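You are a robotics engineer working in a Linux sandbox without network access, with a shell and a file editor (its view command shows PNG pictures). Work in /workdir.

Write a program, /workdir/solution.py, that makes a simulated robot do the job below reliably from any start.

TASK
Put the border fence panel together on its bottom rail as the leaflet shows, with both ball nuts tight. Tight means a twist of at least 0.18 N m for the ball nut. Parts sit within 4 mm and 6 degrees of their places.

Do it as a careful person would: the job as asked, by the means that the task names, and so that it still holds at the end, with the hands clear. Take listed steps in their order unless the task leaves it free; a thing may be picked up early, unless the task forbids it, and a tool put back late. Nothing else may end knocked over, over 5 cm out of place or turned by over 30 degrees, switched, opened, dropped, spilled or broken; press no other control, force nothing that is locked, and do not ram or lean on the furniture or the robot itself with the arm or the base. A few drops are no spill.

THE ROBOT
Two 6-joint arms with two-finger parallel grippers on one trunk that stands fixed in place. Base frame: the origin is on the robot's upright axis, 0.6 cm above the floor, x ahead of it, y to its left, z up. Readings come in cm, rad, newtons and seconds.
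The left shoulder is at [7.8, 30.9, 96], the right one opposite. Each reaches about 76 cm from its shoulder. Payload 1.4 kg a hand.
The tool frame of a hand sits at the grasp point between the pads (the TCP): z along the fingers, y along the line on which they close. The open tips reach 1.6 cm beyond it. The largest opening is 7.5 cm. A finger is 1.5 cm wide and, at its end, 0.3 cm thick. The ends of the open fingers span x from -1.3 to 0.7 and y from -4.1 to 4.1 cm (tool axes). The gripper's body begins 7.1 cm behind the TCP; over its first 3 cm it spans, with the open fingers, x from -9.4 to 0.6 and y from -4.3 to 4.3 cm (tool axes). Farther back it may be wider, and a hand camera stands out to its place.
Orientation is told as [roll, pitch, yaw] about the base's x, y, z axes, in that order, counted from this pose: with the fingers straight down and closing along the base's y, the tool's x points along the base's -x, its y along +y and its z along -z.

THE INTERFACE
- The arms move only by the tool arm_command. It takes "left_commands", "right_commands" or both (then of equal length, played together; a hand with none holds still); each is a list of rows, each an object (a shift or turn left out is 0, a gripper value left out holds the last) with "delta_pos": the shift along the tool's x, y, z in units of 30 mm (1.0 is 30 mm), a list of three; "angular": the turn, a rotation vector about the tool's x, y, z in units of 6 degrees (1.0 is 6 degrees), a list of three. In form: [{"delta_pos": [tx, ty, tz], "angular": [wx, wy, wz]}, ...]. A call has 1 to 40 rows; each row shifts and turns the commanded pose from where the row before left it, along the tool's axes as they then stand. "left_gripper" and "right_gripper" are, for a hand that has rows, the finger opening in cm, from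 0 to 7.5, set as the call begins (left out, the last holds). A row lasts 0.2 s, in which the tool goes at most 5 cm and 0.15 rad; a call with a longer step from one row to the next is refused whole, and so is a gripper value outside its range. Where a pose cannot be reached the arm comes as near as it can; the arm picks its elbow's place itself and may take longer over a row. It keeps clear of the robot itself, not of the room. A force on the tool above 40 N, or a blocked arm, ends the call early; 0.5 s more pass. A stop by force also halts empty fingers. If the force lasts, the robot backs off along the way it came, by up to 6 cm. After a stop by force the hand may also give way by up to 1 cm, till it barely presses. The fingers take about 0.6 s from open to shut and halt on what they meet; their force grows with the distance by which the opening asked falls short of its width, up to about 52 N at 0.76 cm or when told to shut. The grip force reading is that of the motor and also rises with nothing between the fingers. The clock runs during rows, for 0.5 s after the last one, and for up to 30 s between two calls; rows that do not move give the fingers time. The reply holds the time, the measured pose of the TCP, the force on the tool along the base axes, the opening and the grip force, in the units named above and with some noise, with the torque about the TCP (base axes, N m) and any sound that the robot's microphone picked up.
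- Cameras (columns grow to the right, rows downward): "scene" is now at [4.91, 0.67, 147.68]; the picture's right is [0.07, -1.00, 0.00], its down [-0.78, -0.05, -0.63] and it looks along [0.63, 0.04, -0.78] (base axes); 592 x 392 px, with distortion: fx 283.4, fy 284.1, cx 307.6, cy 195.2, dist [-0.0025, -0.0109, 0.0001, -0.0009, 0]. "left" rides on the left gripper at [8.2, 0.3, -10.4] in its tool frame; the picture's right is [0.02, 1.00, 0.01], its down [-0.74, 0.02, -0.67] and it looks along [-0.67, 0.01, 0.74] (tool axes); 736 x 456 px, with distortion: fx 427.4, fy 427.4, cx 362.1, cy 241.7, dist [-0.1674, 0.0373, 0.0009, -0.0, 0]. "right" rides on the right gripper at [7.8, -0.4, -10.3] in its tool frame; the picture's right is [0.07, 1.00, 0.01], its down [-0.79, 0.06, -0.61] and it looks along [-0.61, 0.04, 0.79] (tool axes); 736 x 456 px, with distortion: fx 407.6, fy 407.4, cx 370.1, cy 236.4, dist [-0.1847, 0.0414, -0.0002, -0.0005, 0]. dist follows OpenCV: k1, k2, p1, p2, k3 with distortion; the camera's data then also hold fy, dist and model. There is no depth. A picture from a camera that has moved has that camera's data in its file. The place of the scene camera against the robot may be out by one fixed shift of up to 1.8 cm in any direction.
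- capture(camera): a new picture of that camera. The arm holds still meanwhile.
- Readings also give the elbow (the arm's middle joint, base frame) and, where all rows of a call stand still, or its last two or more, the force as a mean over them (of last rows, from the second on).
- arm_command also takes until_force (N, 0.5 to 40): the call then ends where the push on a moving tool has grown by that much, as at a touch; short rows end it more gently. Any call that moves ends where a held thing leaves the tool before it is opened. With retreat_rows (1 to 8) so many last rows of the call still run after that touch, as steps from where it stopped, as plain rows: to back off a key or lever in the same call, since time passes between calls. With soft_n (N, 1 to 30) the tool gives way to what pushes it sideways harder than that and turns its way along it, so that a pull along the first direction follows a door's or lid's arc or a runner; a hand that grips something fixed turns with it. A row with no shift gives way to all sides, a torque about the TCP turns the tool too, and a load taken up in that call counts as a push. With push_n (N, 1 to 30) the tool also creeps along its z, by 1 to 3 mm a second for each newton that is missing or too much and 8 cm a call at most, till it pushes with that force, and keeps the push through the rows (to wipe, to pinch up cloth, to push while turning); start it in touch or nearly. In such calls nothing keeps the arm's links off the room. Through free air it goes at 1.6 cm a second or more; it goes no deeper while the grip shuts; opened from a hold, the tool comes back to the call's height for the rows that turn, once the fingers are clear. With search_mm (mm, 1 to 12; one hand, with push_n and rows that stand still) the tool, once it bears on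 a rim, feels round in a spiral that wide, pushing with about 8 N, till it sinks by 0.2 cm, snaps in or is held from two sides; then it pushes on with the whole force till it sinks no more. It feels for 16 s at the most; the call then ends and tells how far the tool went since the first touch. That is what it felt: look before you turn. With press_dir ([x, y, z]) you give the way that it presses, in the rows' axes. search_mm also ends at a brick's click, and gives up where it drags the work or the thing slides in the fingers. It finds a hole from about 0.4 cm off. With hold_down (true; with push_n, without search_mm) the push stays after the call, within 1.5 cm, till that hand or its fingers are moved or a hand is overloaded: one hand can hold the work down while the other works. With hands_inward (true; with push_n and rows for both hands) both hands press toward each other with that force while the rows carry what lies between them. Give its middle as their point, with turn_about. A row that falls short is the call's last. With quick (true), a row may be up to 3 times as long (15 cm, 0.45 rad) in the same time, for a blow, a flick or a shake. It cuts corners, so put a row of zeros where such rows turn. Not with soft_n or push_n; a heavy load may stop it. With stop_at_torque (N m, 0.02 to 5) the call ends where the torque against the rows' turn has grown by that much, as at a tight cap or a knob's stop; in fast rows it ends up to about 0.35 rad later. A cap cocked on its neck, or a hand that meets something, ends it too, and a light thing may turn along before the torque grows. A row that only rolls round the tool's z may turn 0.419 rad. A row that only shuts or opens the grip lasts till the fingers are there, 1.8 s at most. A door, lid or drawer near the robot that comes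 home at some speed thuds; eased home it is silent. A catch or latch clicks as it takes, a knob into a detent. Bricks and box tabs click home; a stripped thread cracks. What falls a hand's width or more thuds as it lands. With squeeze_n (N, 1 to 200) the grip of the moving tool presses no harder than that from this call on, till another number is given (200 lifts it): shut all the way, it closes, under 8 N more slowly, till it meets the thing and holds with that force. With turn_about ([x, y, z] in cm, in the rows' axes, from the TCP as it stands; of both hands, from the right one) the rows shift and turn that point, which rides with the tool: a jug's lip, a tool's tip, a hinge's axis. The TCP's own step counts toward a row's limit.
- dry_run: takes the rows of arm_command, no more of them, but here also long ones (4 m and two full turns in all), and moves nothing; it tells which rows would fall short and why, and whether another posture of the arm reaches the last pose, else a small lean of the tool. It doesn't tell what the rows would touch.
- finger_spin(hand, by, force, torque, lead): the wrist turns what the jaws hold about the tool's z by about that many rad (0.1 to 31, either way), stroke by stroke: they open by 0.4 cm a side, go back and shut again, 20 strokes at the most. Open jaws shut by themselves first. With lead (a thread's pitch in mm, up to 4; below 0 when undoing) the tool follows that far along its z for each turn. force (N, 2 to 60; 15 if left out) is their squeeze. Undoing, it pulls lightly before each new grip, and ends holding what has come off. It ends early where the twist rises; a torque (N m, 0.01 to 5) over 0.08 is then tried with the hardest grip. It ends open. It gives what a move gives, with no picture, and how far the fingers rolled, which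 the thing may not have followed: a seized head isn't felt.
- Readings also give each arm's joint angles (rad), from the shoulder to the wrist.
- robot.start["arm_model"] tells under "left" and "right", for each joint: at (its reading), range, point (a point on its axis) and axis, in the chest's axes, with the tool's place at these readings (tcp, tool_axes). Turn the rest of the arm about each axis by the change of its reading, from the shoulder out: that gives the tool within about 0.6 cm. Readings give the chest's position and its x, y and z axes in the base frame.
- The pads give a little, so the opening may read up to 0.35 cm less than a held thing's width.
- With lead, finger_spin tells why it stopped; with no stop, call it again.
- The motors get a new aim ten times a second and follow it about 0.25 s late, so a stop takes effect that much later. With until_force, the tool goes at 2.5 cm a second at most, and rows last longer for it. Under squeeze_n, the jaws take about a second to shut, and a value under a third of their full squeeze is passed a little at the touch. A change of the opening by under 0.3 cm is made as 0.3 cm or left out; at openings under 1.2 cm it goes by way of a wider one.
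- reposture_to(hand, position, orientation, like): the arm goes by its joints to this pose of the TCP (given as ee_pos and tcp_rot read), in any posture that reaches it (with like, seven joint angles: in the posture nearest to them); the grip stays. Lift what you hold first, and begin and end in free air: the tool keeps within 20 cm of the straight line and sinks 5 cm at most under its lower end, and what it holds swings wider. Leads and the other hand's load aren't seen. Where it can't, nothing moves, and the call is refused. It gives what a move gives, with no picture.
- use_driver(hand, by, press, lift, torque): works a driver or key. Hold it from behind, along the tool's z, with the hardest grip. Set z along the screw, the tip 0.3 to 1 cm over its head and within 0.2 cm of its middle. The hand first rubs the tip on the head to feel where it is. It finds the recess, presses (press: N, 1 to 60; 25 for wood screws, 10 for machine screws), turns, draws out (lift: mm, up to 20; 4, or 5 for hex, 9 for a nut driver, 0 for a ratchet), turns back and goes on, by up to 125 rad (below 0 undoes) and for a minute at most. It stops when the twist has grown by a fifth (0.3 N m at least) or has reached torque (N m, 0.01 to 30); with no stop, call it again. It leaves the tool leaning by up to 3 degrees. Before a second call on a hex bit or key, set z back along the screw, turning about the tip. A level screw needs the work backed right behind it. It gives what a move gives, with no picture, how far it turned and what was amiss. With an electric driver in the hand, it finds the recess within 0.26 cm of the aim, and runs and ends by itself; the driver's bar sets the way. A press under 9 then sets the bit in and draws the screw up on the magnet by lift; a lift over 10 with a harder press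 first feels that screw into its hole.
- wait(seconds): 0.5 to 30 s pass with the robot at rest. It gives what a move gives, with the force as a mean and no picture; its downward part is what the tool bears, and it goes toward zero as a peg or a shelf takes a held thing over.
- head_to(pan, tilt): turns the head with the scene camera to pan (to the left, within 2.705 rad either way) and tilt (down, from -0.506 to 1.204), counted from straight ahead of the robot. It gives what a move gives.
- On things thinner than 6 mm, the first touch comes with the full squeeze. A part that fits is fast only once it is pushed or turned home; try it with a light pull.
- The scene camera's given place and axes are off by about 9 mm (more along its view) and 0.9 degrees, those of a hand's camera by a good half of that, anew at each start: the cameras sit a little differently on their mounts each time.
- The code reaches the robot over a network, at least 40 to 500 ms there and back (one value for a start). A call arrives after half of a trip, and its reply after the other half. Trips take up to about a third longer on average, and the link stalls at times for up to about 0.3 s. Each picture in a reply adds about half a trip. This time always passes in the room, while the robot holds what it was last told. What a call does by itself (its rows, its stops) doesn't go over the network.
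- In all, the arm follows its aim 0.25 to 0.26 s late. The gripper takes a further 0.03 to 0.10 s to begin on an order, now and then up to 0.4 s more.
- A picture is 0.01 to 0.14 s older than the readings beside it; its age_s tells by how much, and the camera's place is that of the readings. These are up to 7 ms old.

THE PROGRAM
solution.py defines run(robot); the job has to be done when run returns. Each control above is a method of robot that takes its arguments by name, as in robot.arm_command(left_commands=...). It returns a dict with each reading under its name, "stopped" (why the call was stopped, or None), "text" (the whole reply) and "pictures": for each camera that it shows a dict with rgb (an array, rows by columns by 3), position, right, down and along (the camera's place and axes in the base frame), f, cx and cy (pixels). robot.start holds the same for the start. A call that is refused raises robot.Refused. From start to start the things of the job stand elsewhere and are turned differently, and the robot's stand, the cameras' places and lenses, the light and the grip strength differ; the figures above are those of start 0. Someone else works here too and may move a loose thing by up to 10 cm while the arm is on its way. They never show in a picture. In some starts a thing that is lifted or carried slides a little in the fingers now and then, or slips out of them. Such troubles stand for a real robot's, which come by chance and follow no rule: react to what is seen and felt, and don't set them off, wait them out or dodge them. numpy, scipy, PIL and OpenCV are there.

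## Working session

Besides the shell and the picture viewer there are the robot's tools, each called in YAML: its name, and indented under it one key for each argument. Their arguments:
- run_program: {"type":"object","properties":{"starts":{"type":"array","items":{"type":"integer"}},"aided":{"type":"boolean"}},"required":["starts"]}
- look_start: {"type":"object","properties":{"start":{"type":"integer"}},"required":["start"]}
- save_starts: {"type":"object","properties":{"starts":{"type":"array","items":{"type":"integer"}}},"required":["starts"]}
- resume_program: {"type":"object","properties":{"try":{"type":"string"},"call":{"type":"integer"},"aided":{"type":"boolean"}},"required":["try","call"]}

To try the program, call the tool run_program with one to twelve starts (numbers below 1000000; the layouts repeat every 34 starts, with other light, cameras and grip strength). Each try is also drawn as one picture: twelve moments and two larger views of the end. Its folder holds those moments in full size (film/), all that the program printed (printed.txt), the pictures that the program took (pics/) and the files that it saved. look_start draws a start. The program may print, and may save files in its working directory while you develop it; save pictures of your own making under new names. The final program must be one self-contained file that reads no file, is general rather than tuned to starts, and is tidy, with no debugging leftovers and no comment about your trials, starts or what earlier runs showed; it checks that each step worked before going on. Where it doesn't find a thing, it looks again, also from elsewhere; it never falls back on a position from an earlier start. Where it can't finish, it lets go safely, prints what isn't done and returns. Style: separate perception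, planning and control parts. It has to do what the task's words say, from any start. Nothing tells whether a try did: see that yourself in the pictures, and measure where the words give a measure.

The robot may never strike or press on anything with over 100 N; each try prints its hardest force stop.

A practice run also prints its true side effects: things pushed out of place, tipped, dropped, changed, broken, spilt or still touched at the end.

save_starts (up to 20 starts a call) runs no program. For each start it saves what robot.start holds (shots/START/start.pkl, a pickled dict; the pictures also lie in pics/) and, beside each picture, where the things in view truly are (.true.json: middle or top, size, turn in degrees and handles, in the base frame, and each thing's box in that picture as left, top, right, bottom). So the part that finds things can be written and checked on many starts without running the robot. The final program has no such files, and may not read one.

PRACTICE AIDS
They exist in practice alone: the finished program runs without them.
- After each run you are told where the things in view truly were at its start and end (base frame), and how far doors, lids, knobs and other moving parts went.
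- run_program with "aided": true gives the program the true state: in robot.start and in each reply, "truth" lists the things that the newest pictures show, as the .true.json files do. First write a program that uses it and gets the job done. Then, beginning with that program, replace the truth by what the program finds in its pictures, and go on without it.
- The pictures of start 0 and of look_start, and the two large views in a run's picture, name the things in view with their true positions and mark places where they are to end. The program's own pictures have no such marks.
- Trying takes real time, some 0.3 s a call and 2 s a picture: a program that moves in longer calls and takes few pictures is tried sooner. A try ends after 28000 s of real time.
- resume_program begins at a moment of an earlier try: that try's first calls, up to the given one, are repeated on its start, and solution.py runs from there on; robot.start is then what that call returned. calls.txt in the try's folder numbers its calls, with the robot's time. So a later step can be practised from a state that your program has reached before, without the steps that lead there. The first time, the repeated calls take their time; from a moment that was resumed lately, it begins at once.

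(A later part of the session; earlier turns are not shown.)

run_program:
  starts: [510,511,512,513,514,515,516,517,518,519,520,521]

```text
start 510: the program ran to its end; ended at 1336 s after 654 calls; force stops 0; side effects: none; picture: runs/071_start510/film.png
truly, at the start (base frame, cm): bottom rail middle [50.9, -12.8, 75.2], turned -84.0 degrees; picket shoe middle [30.6, 14.3, 74.2], turned 107.0 degrees; plain picket middle [50.2, 31.3, 83.9], turned 109.0 degrees; bud finial middle [70.7, -47.1, 77.2], turned 152.0 degrees; picket shoe middle [34.0, 2.3, 74.2], turned 1.0 degrees; twisted picket middle [54.0, 27.0, 84.9], turned 108.0 degrees; bud finial middle [45.7, -62.2, 76.4], turned -165.0 degrees; picket shoe middle [37.2, -5.4, 74.2], turned 144.0 degrees; twisted picket middle [55.7, 21.5, 84.9], turned -78.0 degrees; bud finial middle [57.5, -42.0, 77.2], turned -157.0 degrees; picket shoe middle [46.5, 30.4, 75.1], turned -1.0 degrees; plain picket middle [57.5, 16.1, 83.9], turned 107.0 degrees; bud finial middle [40.1, -19.7, 76.4], turned 176.0 degrees; end post middle [44.7, 25.1, 83.2], turned -161.0 degrees; end post middle [47.1, 17.6, 83.2], turned -72.0 degrees; punched top rail middle [59.0, -36.2, 75.5], turned -143.0 degrees
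truly, at the end (base frame, cm): bottom rail middle [50.9, -12.8, 75.2], turned -84.0 degrees; picket shoe middle [51.2, -15.6, 77.8], turned 7.0 degrees; plain picket middle [50.0, -4.6, 84.2], turned 96.0 degrees; bud finial middle [70.7, -47.1, 77.2], turned 152.0 degrees; picket shoe middle [50.6, -10.1, 77.8], turned -83.0 degrees; twisted picket middle [51.2, -15.6, 85.2], turned -174.0 degrees; bud finial middle [45.7, -62.2, 76.4], turned -165.0 degrees; picket shoe middle [50.0, -4.6, 77.8], turned 96.0 degrees; twisted picket middle [50.6, -10.1, 85.2], turned -174.0 degrees; bud finial middle [57.5, -42.0, 77.2], turned -157.0 degrees; picket shoe middle [51.8, -21.1, 77.8], turned 6.0 degrees; plain picket middle [51.8, -21.1, 84.2], turned 96.0 degrees; bud finial middle [40.1, -19.7, 76.4], turned 176.0 degrees; end post middle [49.4, 0.9, 83.5], turned -175.0 degrees; end post middle [52.4, -26.6, 83.5], turned -83.0 degrees; punched top rail middle [50.9, -12.9, 90.8], turned -84.0 degrees
Setback: the ball nut is not in the fingers.
Not done: the ball nut at +14 cm is not in place; the bud finial at -8 cm is not in place; the bud finial at +8 cm is not in place; the bud finial at -3 cm is not in place; the bud finial at +3 cm is not in place.

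start 511: the program ran to its end; ended at 1928 s after 829 calls; force stops 0; side effects: none; picture: runs/071_start511/film.png
truly, at the start (base frame, cm): bottom rail middle [42.4, 3.8, 75.0], turned -80.0 degrees; picket shoe middle [25.8, 14.2, 74.0], turned 51.0 degrees; plain picket middle [46.4, 45.6, 84.1], turned 99.0 degrees; bud finial middle [53.9, 0.9, 76.2], turned 62.0 degrees; picket shoe middle [23.6, 39.6, 74.9], turned -85.0 degrees; twisted picket middle [47.0, 39.6, 85.2], turned 91.0 degrees; bud finial middle [40.5, -44.7, 77.2], turned 83.0 degrees; picket shoe middle [41.5, 39.5, 74.9], turned -179.0 degrees; twisted picket middle [50.3, 32.1, 85.2], turned 112.0 degrees; bud finial middle [41.8, -29.9, 77.2], turned -93.0 degrees; picket shoe middle [30.8, 7.1, 74.0], turned -81.0 degrees; plain picket middle [48.2, 27.7, 84.1], turned 96.0 degrees; bud finial middle [28.5, -43.9, 76.2], turned 76.0 degrees; end post middle [37.1, 39.8, 83.4], turned -81.0 degrees; end post middle [37.9, 31.6, 83.4], turned 96.0 degrees; punched top rail middle [45.1, -23.6, 75.4], turned -166.0 degrees
truly, at the end (base frame, cm): bottom rail middle [42.4, 3.8, 75.0], turned -80.0 degrees; picket shoe middle [41.9, 6.7, 77.7], turned -79.0 degrees; plain picket middle [40.9, 12.4, 84.4], turned 100.0 degrees; bud finial middle [42.9, 1.0, 98.1], turned -170.0 degrees; picket shoe middle [43.0, 1.0, 77.7], turned 102.0 degrees; twisted picket middle [41.9, 6.7, 85.5], turned 11.0 degrees; bud finial middle [44.0, -4.7, 96.0], turned 101.0 degrees; picket shoe middle [44.0, -4.7, 77.7], turned 100.0 degrees; twisted picket middle [43.0, 1.0, 85.5], turned 10.0 degrees; bud finial middle [40.9, 12.4, 96.0], turned -80.0 degrees; picket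 shoe middle [40.9, 12.4, 77.7], turned 10.0 degrees; plain picket middle [44.0, -4.7, 84.4], turned 100.0 degrees; bud finial middle [41.9, 6.7, 98.1], turned -169.0 degrees; end post middle [45.0, -10.4, 83.7], turned -81.0 degrees; end post middle [39.8, 18.1, 83.7], turned 9.0 degrees; punched top rail middle [42.4, 3.8, 91.3], turned -80.0 degrees
The panel is together and both ball nuts are tight.

start 512: the program ran to its end; ended at 1629 s after 875 calls; force stops 0; side effects: none; picture: runs/071_start512/film.png
truly, at the start (base frame, cm): bottom rail middle [48.8, -15.3, 75.7], turned -120.0 degrees; picket shoe middle [59.1, 28.2, 75.6], turned -39.0 degrees; plain picket middle [78.9, 14.8, 84.7], turned 61.0 degrees; bud finial middle [47.4, -37.9, 77.7], turned 44.0 degrees; picket shoe middle [51.9, 21.2, 74.7], turned 94.0 degrees; twisted picket middle [76.0, 9.7, 85.7], turned 147.0 degrees; bud finial middle [39.3, -57.0, 77.7], turned 110.0 degrees; picket shoe middle [72.0, -11.7, 74.7], turned 138.0 degrees; twisted picket middle [73.2, 4.5, 85.7], turned 156.0 degrees; bud finial middle [33.3, -42.5, 77.7], turned -128.0 degrees; picket shoe middle [71.9, 23.3, 75.6], turned 146.0 degrees; plain picket middle [70.3, -0.7, 84.7], turned -33.0 degrees; bud finial middle [38.9, -2.2, 76.9], turned -110.0 degrees; end post middle [68.1, 15.3, 83.9], turned -121.0 degrees; end post middle [64.1, 8.1, 83.9], turned 61.0 degrees; punched top rail middle [37.2, -35.3, 76.2], turned -32.0 degrees
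truly, at the end (base frame, cm): bottom rail middle [48.8, -15.3, 75.7], turned -120.0 degrees; picket shoe middle [50.3, -12.9, 78.4], turned -30.0 degrees; plain picket middle [44.5, -22.7, 85.0], turned 60.0 degrees; bud finial middle [47.4, -17.8, 98.4], turned 59.0 degrees; picket shoe middle [53.2, -7.9, 78.4], turned 59.0 degrees; twisted picket middle [47.4, -17.8, 86.0], turned 150.0 degrees; bud finial middle [50.3, -12.9, 98.4], turned -121.0 degrees; picket shoe middle [44.5, -22.7, 78.4], turned 60.0 degrees; twisted picket middle [50.3, -12.9, 86.0], turned 150.0 degrees; bud finial middle [44.5, -22.8, 96.4], turned -120.0 degrees; picket shoe middle [47.4, -17.8, 78.4], turned 149.0 degrees; plain picket middle [53.2, -8.0, 85.0], turned -30.0 degrees; bud finial middle [53.2, -8.0, 96.4], turned -121.0 degrees; end post middle [41.6, -27.6, 84.2], turned -122.0 degrees; end post middle [56.0, -3.0, 84.2], turned 58.0 degrees; punched top rail middle [48.9, -15.4, 91.8], turned 60.0 degrees
Setback: the end post is not in the fingers.
The panel is together and both ball nuts are tight.

start 513: the program ran to its end; ended at 1888 s after 1001 calls; force stops 0; side effects: none; picture: runs/071_start513/film.png
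truly, at the start (base frame, cm): bottom rail middle [48.3, 3.3, 75.5], turned -67.0 degrees; picket shoe middle [34.2, 39.0, 75.5], turned -117.0 degrees; plain picket middle [49.5, 46.0, 83.8], turned -90.0 degrees; bud finial middle [39.0, -24.8, 77.6], turned -175.0 degrees; picket shoe middle [32.3, 16.0, 74.7], turned -140.0 degrees; twisted picket middle [49.9, 40.6, 84.8], turned 94.0 degrees; bud finial middle [34.9, -35.1, 76.7], turned -57.0 degrees; picket shoe middle [33.4, 56.4, 74.7], turned 168.0 degrees; twisted picket middle [50.3, 35.2, 84.8], turned 94.0 degrees; bud finial middle [50.5, -25.3, 77.6], turned 25.0 degrees; picket shoe middle [33.4, 10.2, 74.7], turned 109.0 degrees; plain picket middle [50.7, 29.8, 83.8], turned 179.0 degrees; end post middle [41.0, 41.0, 83.1], turned 95.0 degrees; end post middle [41.5, 33.5, 83.1], turned 1.0 degrees; punched top rail middle [49.7, -19.5, 76.3], turned 7.0 degrees; ball nut middle [53.7, -44.3, 75.2], turned -35.0 degrees
truly, at the end (base frame, cm): bottom rail middle [48.3, 3.3, 75.5], turned -67.0 degrees; picket shoe middle [51.5, -3.9, 78.0], turned -157.0 degrees; plain picket middle [45.2, 10.5, 84.1], turned -157.0 degrees; bud finial middle [45.2, 10.5, 94.6], turned -157.0 degrees; picket shoe middle [45.2, 10.5, 78.0], turned -67.0 degrees; twisted picket middle [49.4, 0.9, 85.1], turned 23.0 degrees; bud finial middle [47.3, 5.7, 96.4], turned 23.0 degrees; picket shoe middle [47.3, 5.7, 78.0], turned 24.0 degrees; twisted picket middle [47.3, 5.7, 85.1], turned 23.0 degrees; bud finial middle [51.5, -3.9, 94.6], turned 24.0 degrees; picket shoe middle [49.4, 0.9, 78.0], turned 113.0 degrees; plain picket middle [51.5, -3.9, 84.1], turned -157.0 degrees; bud finial middle [49.4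, 0.9, 96.4], turned -68.0 degrees; end post middle [53.5, -8.8, 83.4], turned -68.0 degrees; end post middle [43.1, 15.4, 83.4], turned -68.0 degrees; punched top rail middle [48.4, 3.3, 90.3], turned 113.0 degrees
Setback: the ball nut does not go in.
The panel is together and both ball nuts are tight.

start 514: the program ran to its end; ended at 2148 s after 938 calls; force stops 0; side effects: none; picture: runs/071_start514/film.png
truly, at the start (base frame, cm): bottom rail middle [40.2, 8.5, 75.3], turned -66.0 degrees; picket shoe middle [24.8, 23.6, 74.4], turned -32.0 degrees; plain picket middle [40.5, 48.6, 83.7], turned 92.0 degrees; bud finial middle [41.0, -41.2, 76.5], turned 43.0 degrees; picket shoe middle [47.9, 46.7, 74.4], turned 66.0 degrees; twisted picket middle [43.4, 41.6, 84.6], turned 11.0 degrees; bud finial middle [25.9, -29.4, 77.3], turned 123.0 degrees; picket shoe middle [25.1, 11.9, 74.4], turned -68.0 degrees; twisted picket middle [41.8, 37.7, 84.6], turned 2.0 degrees; bud finial middle [37.3, -26.7, 77.3], turned 33.0 degrees; picket shoe middle [25.1, 50.0, 75.3], turned -109.0 degrees; plain picket middle [42.4, 32.3, 83.7], turned 97.0 degrees; bud finial middle [66.6, -33.0, 76.5], turned 91.0 degrees; end post middle [32.1, 43.2, 83.0], turned 98.0 degrees; end post middle [33.0, 35.7, 83.0], turned -175.0 degrees; punched top rail middle [38.6, -15.9, 76.0], turned 0.0 degrees
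truly, at the end (base frame, cm): bottom rail middle [40.2, 8.5, 75.3], turned -66.0 degrees; picket shoe middle [41.3, 6.2, 77.8], turned -66.0 degrees; plain picket middle [37.0, 15.8, 84.0], turned 114.0 degrees; bud finial middle [39.2, 10.9, 96.4], turned 24.0 degrees; picket shoe middle [43.4, 1.3, 77.8], turned 24.0 degrees; twisted picket middle [41.3, 6.2, 84.9], turned -66.0 degrees; bud finial middle [41.3, 6.2, 96.4], turned 114.0 degrees; picket shoe middle [37.0, 15.8, 77.8], turned 24.0 degrees; twisted picket middle [39.2, 10.9, 84.9], turned -66.0 degrees; bud finial middle [37.0, 15.8, 94.5], turned 114.0 degrees; picket shoe middle [39.1, 11.0, 77.8], turned -156.0 degrees; plain picket middle [43.5, 1.3, 84.0], turned 114.0 degrees; bud finial middle [43.5, 1.4, 94.5], turned 114.0 degrees; end post middle [45.6, -3.5, 83.3], turned 23.0 degrees; end post middle [34.9, 20.6, 83.3], turned 113.0 degrees; punched top rail middle [40.2, 8.5, 90.2], turned -66.0 degrees
The panel is together and both ball nuts are tight.

start 515: the program ran to its end; ended at 1672 s after 784 calls; force stops 0; side effects: none; picture: runs/071_start515/film.png
truly, at the start (base frame, cm): bottom rail middle [39.8, -3.2, 76.2], turned -98.0 degrees; picket shoe middle [33.3, 29.1, 76.1], turned 12.0 degrees; plain picket middle [57.5, 33.9, 84.9], turned -20.0 degrees; bud finial middle [54.9, -20.4, 77.4], turned -100.0 degrees; picket shoe middle [60.1, 4.7, 75.2], turned 114.0 degrees; twisted picket middle [56.0, 28.3, 85.9], turned -101.0 degrees; bud finial middle [31.2, -38.9, 78.2], turned 174.0 degrees; picket shoe middle [49.5, 48.2, 75.2], turned -22.0 degrees; twisted picket middle [54.6, 22.7, 85.9], turned 75.0 degrees; bud finial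 middle [38.1, -35.0, 78.2], turned -138.0 degrees; picket shoe middle [59.7, 11.0, 75.2], turned -174.0 degrees; plain picket middle [53.1, 17.2, 84.9], turned -15.0 degrees; bud finial middle [38.2, -46.7, 78.2], turned 133.0 degrees; end post middle [47.2, 31.7, 84.2], turned -14.0 degrees; end post middle [45.2, 24.1, 84.2], turned 75.0 degrees; punched top rail middle [40.1, -29.3, 76.8], turned 162.0 degrees
truly, at the end (base frame, cm): bottom rail middle [39.8, -3.2, 76.2], turned -98.0 degrees; picket shoe middle [41.0, 5.0, 78.8], turned -8.0 degrees; plain picket middle [41.0, 5.0, 85.2], turned -8.0 degrees; bud finial middle [38.7, -11.5, 96.3], turned -98.0 degrees; picket shoe middle [38.6, -11.5, 78.8], turned 82.0 degrees; twisted picket middle [39.4, -6.0, 86.2], turned -98.0 degrees; bud finial middle [40.2, -0.5, 98.3], turned -8.0 degrees; picket shoe middle [40.2, -0.5, 78.8], turned -8.0 degrees; twisted picket middle [40.2, -0.5, 86.2], turned 82.0 degrees; bud finial middle [41.0, 5.0, 96.3], turned -97.0 degrees; picket shoe middle [39.4, -6.0, 78.8], turned 172.0 degrees; plain picket middle [38.6, -11.5, 85.2], turned -8.0 degrees; bud finial middle [39.4, -6.0, 98.3], turned 173.0 degrees; end post middle [37.9, -16.9, 84.5], turned -8.0 degrees; end post middle [41.7, 10.5, 84.5], turned 81.0 degrees; punched top rail middle [39.8, -3.2, 91.8], turned -98.0 degrees
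The panel is together and both ball nuts are tight.

start 516: the program ran to its end; ended at 1744 s after 942 calls; force stops 0; side effects: none; picture: runs/071_start516/film.png
truly, at the start (base frame, cm): bottom rail middle [46.8, -0.5, 76.4], turned -92.0 degrees; picket shoe middle [49.0, 18.5, 76.0], turned -108.0 degrees; plain picket middle [50.0, 41.8, 85.5], turned -2.0 degrees; picket shoe middle [42.3, 23.4, 76.3], turned 111.0 degrees; twisted picket middle [50.4, 35.9, 86.5], turned 8.0 degrees; bud finial middle [55.9, -30.7, 78.5], turned 8.0 degrees; picket shoe middle [43.6, 42.8, 76.3], turned -155.0 degrees; twisted picket middle [50.7, 29.9, 86.5], turned -89.0 degrees; bud finial middle [40.8, -31.2, 78.5], turned -60.0 degrees; picket shoe middle [54.4, 34.4, 76.3], turned 93.0 degrees; plain picket middle [51.1, 24.0, 85.5], turned 4.0 degrees; bud finial middle [34.7, -8.5, 77.6], turned 177.0 degrees; end post middle [40.6, 36.4, 84.7], turned 5.0 degrees; end post middle [41.1, 28.2, 84.7], turned 95.0 degrees; punched top rail middle [44.7, -23.7, 76.9], turned -6.0 degrees; ball nut middle [59.0, -45.7, 76.1], turned -162.0 degrees
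truly, at the end (base frame, cm): bottom rail middle [46.8, -0.5, 76.4], turned -92.0 degrees; picket shoe middle [47.1, 8.1, 79.1], turned 179.0 degrees; plain picket middle [47.1, 8.1, 85.8], turned -1.0 degrees; bud finial middle [46.8, -3.4, 99.2], turned 177.0 degrees; picket shoe middle [46.7, -3.4, 79.1], turned -2.0 degrees; twisted picket middle [46.9, 2.4, 86.8], turned -2.0 degrees; bud finial middle [47.0, 2.4, 99.2], turned -2.0 degrees; picket shoe middle [47.0, 2.3, 79.1], turned -91.0 degrees; twisted picket middle [46.8, -3.4, 86.8], turned -92.0 degrees; bud finial middle [46.6, -9.1, 97.2], turned -92.0 degrees; picket shoe middle [46.6, -9.1, 79.1], turned -92.0 degrees; plain picket middle [46.6, -9.1, 85.8], turned -2.0 degrees; bud finial middle [47.1, 8.1, 97.2], turned 178.0 degrees; end post middle [46.4, -14.9, 85.0], turned -3.0 degrees; end post middle [47.3, 13.8, 85.0], turned 87.0 degrees; punched top rail middle [46.8, -0.5, 92.6], turned 88.0 degrees
The panel is together and both ball nuts are tight.

start 517: the program ran to its end; ended at 1977 s after 937 calls; force stops 0; side effects: none; picture: runs/071_start517/film.png
truly, at the start (base frame, cm): bottom rail middle [46.5, -5.5, 76.7], turned -90.0 degrees; picket shoe middle [47.4, 43.9, 75.8], turned 54.0 degrees; plain picket middle [50.0, 35.7, 85.2], turned 103.0 degrees; bud finial middle [53.9, -34.4, 78.8], turned -46.0 degrees; picket shoe middle [44.7, 55.9, 75.8], turned -17.0 degrees; twisted picket middle [52.8, 30.4, 86.2], turned -176.0 degrees; bud finial middle [29.0, -37.6, 78.8], turned 132.0 degrees; picket shoe middle [73.1, 37.3, 75.8], turned -85.0 degrees; twisted picket middle [50.5, 26.3, 86.2], turned 12.0 degrees; bud finial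 middle [37.6, -35.7, 78.8], turned 120.0 degrees; picket shoe middle [26.5, 2.5, 75.8], turned -156.0 degrees; plain picket middle [53.2, 19.3, 85.2], turned 98.0 degrees; bud finial middle [48.7, -51.4, 78.8], turned -86.0 degrees; end post middle [43.7, 31.1, 84.5], turned 92.0 degrees; end post middle [43.9, 23.5, 84.5], turned 92.0 degrees; punched top rail middle [42.6, -26.7, 77.6], turned -12.0 degrees
truly, at the end (base frame, cm): bottom rail middle [46.5, -5.5, 76.7], turned -90.0 degrees; picket shoe middle [46.5, -2.8, 79.3], turned 0.0 degrees; plain picket middle [46.4, -13.6, 85.5], turned 90.0 degrees; bud finial middle [46.5, -2.8, 98.1], turned 1.0 degrees; picket shoe middle [46.5, -8.2, 79.3], turned -90.0 degrees; twisted picket middle [46.5, -8.2, 86.5], turned 180.0 degrees; bud finial middle [46.5, -8.2, 98.1], turned 90.0 degrees; picket shoe middle [46.5, -13.6, 79.3], turned -90.0 degrees; twisted picket middle [46.5, -2.8, 86.5], turned 0.0 degrees; bud finial middle [46.4, -13.5, 96.2], turned 90.0 degrees; picket shoe middle [46.5, 2.5, 79.3], turned -90.0 degrees; plain picket middle [46.5, 2.6, 85.5], turned 90.0 degrees; bud finial middle [46.5, 2.6, 96.2], turned -91.0 degrees; end post middle [46.5, 7.9, 84.8], turned -2.0 degrees; end post middle [46.4, -19.0, 84.8], turned 89.0 degrees; punched top rail middle [46.5, -5.6, 91.9], turned 90.0 degrees
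The panel is together and both ball nuts are tight.

start 518: the program ran to its end; ended at 1966 s after 1040 calls; force stops 0; side effects: none; picture: runs/071_start518/film.png
truly, at the start (base frame, cm): bottom rail middle [46.4, 10.3, 76.4], turned -80.0 degrees; picket shoe middle [24.8, 42.3, 76.4], turned 7.0 degrees; plain picket middle [44.7, 52.4, 85.6], turned 100.0 degrees; bud finial middle [42.5, -29.5, 78.6], turned 57.0 degrees; picket shoe middle [62.2, 50.0, 75.4], turned -27.0 degrees; twisted picket middle [45.1, 46.4, 86.7], turned -81.0 degrees; bud finial middle [33.8, -24.7, 78.6], turned -82.0 degrees; picket shoe middle [28.0, 13.4, 75.4], turned 62.0 degrees; twisted picket middle [45.6, 40.4, 86.7], turned 95.0 degrees; bud finial middle [43.3, -20.9, 78.6], turned 123.0 degrees; picket shoe middle [28.5, 22.2, 75.4], turned 160.0 degrees; plain picket middle [46.1, 34.4, 85.6], turned 8.0 degrees; bud finial middle [52.6, -16.1, 78.6], turned 167.0 degrees; end post middle [35.2, 46.7, 84.8], turned 95.0 degrees; end post middle [35.9, 38.4, 84.8], turned -87.0 degrees; punched top rail middle [44.1, -13.1, 77.2], turned -169.0 degrees
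truly, at the end (base frame, cm): bottom rail middle [46.4, 10.3, 76.4], turned -80.0 degrees; picket shoe middle [45.9, 13.2, 79.2], turned -170.0 degrees; plain picket middle [44.8, 18.9, 85.9], turned 100.0 degrees; bud finial middle [47.0, 7.4, 99.6], turned 101.0 degrees; picket shoe middle [47.9, 1.7, 79.2], turned -79.0 degrees; twisted picket middle [46.9, 7.5, 87.0], turned -80.0 degrees; bud finial middle [45.9, 13.2, 99.6], turned 10.0 degrees; picket shoe middle [44.8, 18.9, 79.2], turned 10.0 degrees; twisted picket middle [45.9, 13.2, 87.0], turned 100.0 degrees; bud finial middle [44.8, 18.9, 97.5], turned -170.0 degrees; picket shoe middle [46.9, 7.5, 79.2], turned -169.0 degrees; plain picket middle [47.9, 1.7, 85.9], turned 10.0 degrees; bud finial middle [47.9, 1.7, 97.5], turned -170.0 degrees; end post middle [49.0, -4.0, 85.2], turned 99.0 degrees; end post middle [43.8, 24.7, 85.2], turned -81.0 degrees; punched top rail middle [46.4, 10.3, 92.9], turned 100.0 degrees
Setback: the picket shoe is not in the fingers.
Setback: the picket shoe is not in the fingers.
Setback: the picket shoe is not to be seen where it was.
The panel is together and both ball nuts are tight.

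start 519: the program ran to its end; ended at 1558 s after 820 calls; force stops 0; side effects: none; picture: runs/071_start519/film.png
truly, at the start (base frame, cm): bottom rail middle [41.9, 3.8, 75.3], turned -89.0 degrees; picket shoe middle [27.9, 1.6, 74.3], turned -161.0 degrees; plain picket middle [41.9, 47.9, 84.4], turned -164.0 degrees; bud finial middle [32.6, -5.4, 76.5], turned -164.0 degrees; picket shoe middle [58.4, 15.1, 74.3], turned -54.0 degrees; twisted picket middle [43.5, 42.1, 85.4], turned -160.0 degrees; bud finial middle [37.1, -34.8, 77.5], turned 22.0 degrees; picket shoe middle [39.5, 28.5, 75.2], turned 148.0 degrees; twisted picket middle [42.6, 35.3, 85.4], turned 19.0 degrees; bud finial middle [47.6, -28.8, 77.5], turned 96.0 degrees; picket shoe middle [31.6, 47.0, 75.2], turned 81.0 degrees; plain picket middle [46.6, 30.6, 84.4], turned -69.0 degrees; bud finial middle [30.8, -29.6, 76.5], turned -33.0 degrees; end post middle [33.8, 40.7, 83.6], turned -77.0 degrees; end post middle [35.9, 32.7, 83.6], turned 105.0 degrees; punched top rail middle [47.0, -19.0, 76.1], turned 8.0 degrees
truly, at the end (base frame, cm): bottom rail middle [41.9, 3.8, 75.3], turned -89.0 degrees; picket shoe middle [41.9, 12.5, 78.0], turned -89.0 degrees; plain picket middle [41.8, 12.5, 84.7], turned -179.0 degrees; bud finial middle [41.8, 12.4, 96.2], turned -89.0 degrees; picket shoe middle [42.0, 1.0, 78.0], turned -90.0 degrees; twisted picket middle [41.9, 6.7, 85.7], turned -179.0 degrees; bud finial middle [41.9, 6.8, 98.2], turned 1.0 degrees; picket shoe middle [42.1, -4.8, 78.0], turned -89.0 degrees; twisted picket middle [42.0, 1.0, 85.7], turned 1.0 degrees; bud finial middle [42.0, -4.7, 96.2], turned 91.0 degrees;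 picket shoe middle [42.0, 6.7, 78.0], turned 1.0 degrees; plain picket middle [42.1, -4.8, 84.7], turned -89.0 degrees; bud finial middle [42.0, 1.0, 98.2], turned -89.0 degrees; end post middle [41.8, 18.2, 83.9], turned -91.0 degrees; end post middle [42.1, -10.5, 83.9], turned 89.0 degrees; punched top rail middle [42.0, 3.8, 91.5], turned 90.0 degrees
The panel is together and both ball nuts are tight.

start 520: the program ran to its end; ended at 1750 s after 870 calls; force stops 0; side effects: none; picture: runs/071_start520/film.png
truly, at the start (base frame, cm): bottom rail middle [47.9, 2.4, 76.2], turned -89.0 degrees; picket shoe middle [37.4, 56.6, 75.3], turned 130.0 degrees; plain picket middle [47.4, 45.6, 85.2], turned 100.0 degrees; bud finial middle [38.1, -7.0, 77.4], turned 83.0 degrees; picket shoe middle [46.5, 22.3, 75.9], turned 93.0 degrees; twisted picket middle [48.4, 39.8, 86.2], turned 100.0 degrees; bud finial middle [69.6, -30.1, 77.4], turned -10.0 degrees; picket shoe middle [62.9, 27.6, 75.3], turned -65.0 degrees; twisted picket middle [49.4, 34.0, 86.2], turned 9.0 degrees; bud finial middle [45.5, -29.7, 78.3], turned -56.0 degrees; picket shoe middle [27.4, 9.9, 75.3], turned -82.0 degrees; plain picket middle [50.5, 28.2, 85.2], turned -164.0 degrees; bud finial middle [59.6, -40.3, 78.3], turned 110.0 degrees; end post middle [38.7, 39.2, 84.4], turned 100.0 degrees; end post middle [40.1, 31.2, 84.4], turned 100.0 degrees; punched top rail middle [47.4, -21.0, 76.5], turned 19.0 degrees
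truly, at the end (base frame, cm): bottom rail middle [47.9, 2.4, 76.2], turned -89.0 degrees; picket shoe middle [47.8, 10.9, 78.9], turned 91.0 degrees; plain picket middle [47.8, 10.9, 85.5], turned 91.0 degrees; bud finial middle [47.8, 10.9, 96.8], turned 92.0 degrees; picket shoe middle [48.0, -6.2, 78.9], turned 91.0 degrees; twisted picket middle [47.8, 5.2, 86.5], turned 91.0 degrees; bud finial middle [47.9, -0.5, 98.9], turned 3.0 degrees; picket shoe middle [47.9, -0.5, 78.9], turned -89.0 degrees; twisted picket middle [47.9, -0.5, 86.5], turned 1.0 degrees; bud finial middle [47.9, 5.2, 98.9], turned -89.0 degrees; picket shoe middle [47.8, 5.2, 78.9], turned 1.0 degrees; plain picket middle [48.0, -6.2, 85.5], turned -179.0 degrees; bud finial middle [48.0, -6.1, 96.8], turned 91.0 degrees; end post middle [47.7, 16.6, 84.7], turned 89.0 degrees; end post middle [48.1, -11.9, 84.7], turned 89.0 degrees; punched top rail middle [47.9, 2.4, 92.3], turned 90.0 degrees
The panel is together and both ball nuts are tight.

start 521: the program ran to its end; ended at 1471 s after 553 calls; force stops 0; side effects: none; picture: runs/071_start521/film.png
truly, at the start (base frame, cm): bottom rail middle [53.3, -0.5, 74.8], turned -88.0 degrees; picket shoe middle [52.3, 20.7, 74.8], turned -146.0 degrees; plain picket middle [54.1, 36.8, 83.1], turned 115.0 degrees; bud finial middle [54.5, -49.3, 76.8], turned 9.0 degrees; picket shoe middle [39.4, 25.4, 74.8], turned 52.0 degrees; twisted picket middle [56.9, 32.8, 84.0], turned -174.0 degrees; bud finial middle [31.3, -32.9, 75.9], turned 24.0 degrees; picket shoe middle [46.8, 39.9, 74.8], turned 39.0 degrees; twisted picket middle [54.7, 27.2, 84.0], turned 110.0 degrees; bud finial middle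 [47.9, -38.1, 76.8], turned 55.0 degrees; picket shoe middle [77.7, 32.4, 73.9], turned -47.0 degrees; plain picket middle [57.4, 21.9, 83.1], turned -93.0 degrees; bud finial middle [56.7, -20.9, 75.9], turned 119.0 degrees; end post middle [48.0, 33.4, 82.4], turned 93.0 degrees; end post middle [48.3, 25.9, 82.4], turned -178.0 degrees; punched top rail middle [50.6, -28.2, 75.5], turned 177.0 degrees
truly, at the end (base frame, cm): 
Setback: the plain picket is not to be seen where it was.
Fitting the end post ahead of its turn, as what is due cannot be got at yet.
Fitting the end post ahead of its turn, as what is due cannot be got at yet.
Not done: the twisted picket at -3 cm is not in place; the twisted picket at +3 cm is not in place; the punched top rail at +0 cm is not in place; the ball nut at -14 cm is not in place; the ball nut at +14 cm is not in place; the bud finial at -8 cm is not in place; the bud finial at +8 cm is not in place; the bud finial at -3 cm is not in place; the bud finial at +3 cm is not in place.
```

```bash
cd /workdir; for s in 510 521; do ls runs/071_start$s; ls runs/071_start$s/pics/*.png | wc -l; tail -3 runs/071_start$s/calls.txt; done
```

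```text
calls.txt
film
film.png
pics
printed.txt
solution.py
141
652 1327.7 s arm_command
653 1327.9 s capture
654 1336.0 s arm_command
calls.txt
film
film.png
pics
printed.txt
solution.py
147
551 1459.8 s capture
552 1464.2 s arm_command
553 1470.4 s arm_command
```

View /workdir/runs/071_start510/film.png

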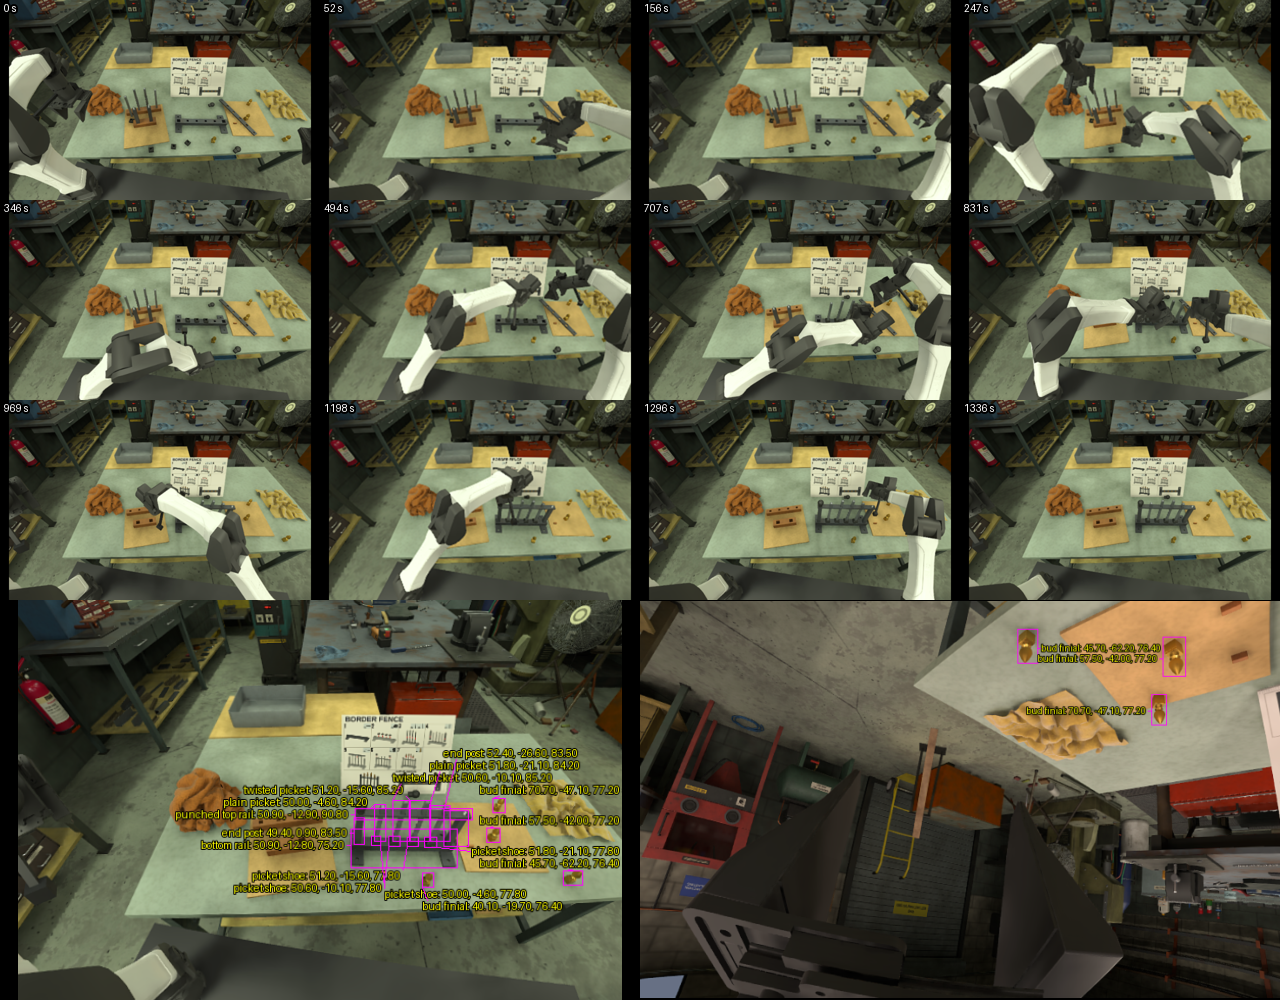

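View /workdir/runs/071_start521/film.png

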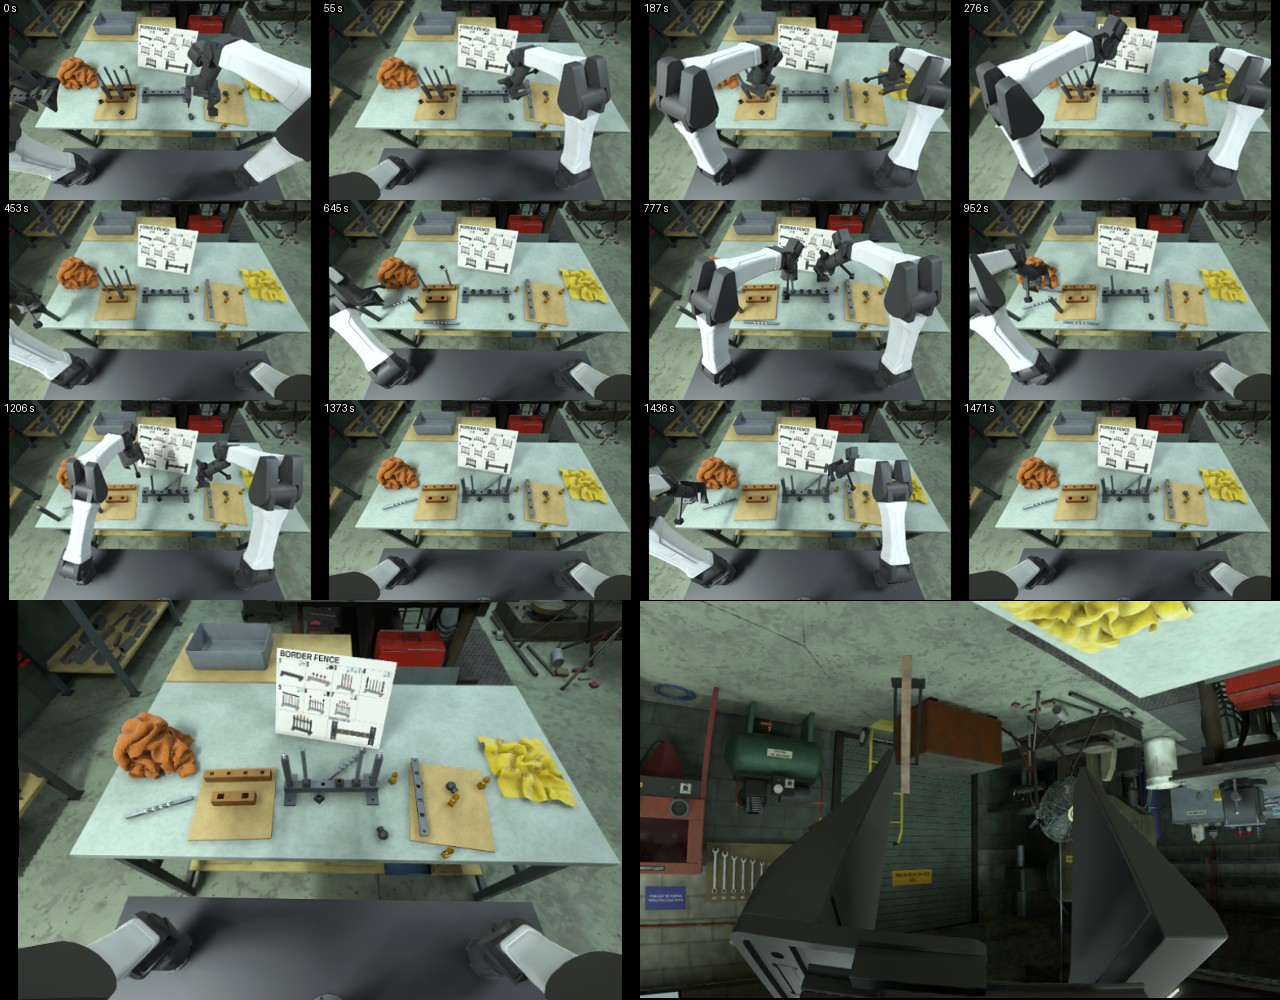

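```bash
cd /workdir; cat > dev/sh3.py <<'EOF'
import sys,glob,cv2,numpy as np,os
run,a,b,cols,wd,out=sys.argv[1],int(sys.argv[2]),int(sys.argv[3]),int(sys.argv[4]),int(sys.argv[5]),sys.argv[6]
fs=sorted(glob.glob('/workdir/runs/%s/pics/*.png'%run),key=lambda f:int(os.path.basename(f).split('_')[0]))[a:b];ims=[]
for f in fs:
    im=cv2.resize(cv2.imread(f),(wd,wd*456//736),interpolation=cv2.INTER_AREA);im=(255*(im/255)**.8).astype(np.uint8);cv2.putText(im,os.path.basename(f)[:-4],(3,14),0,.5,(0,255,255),1);ims.append(im)
while len(ims)%cols: ims.append(ims[0]*0)
cv2.imwrite('/workdir/tmp/%s.png'%out,np.vstack([np.hstack(ims[i:i+cols]) for i in range(0,len(ims),cols)]))
EOF
python3 dev/sh3.py 071_start521 78 114 6 330 a; python3 dev/sh3.py 071_start510 121 141 5 400 b
```

```text
(no output)
```

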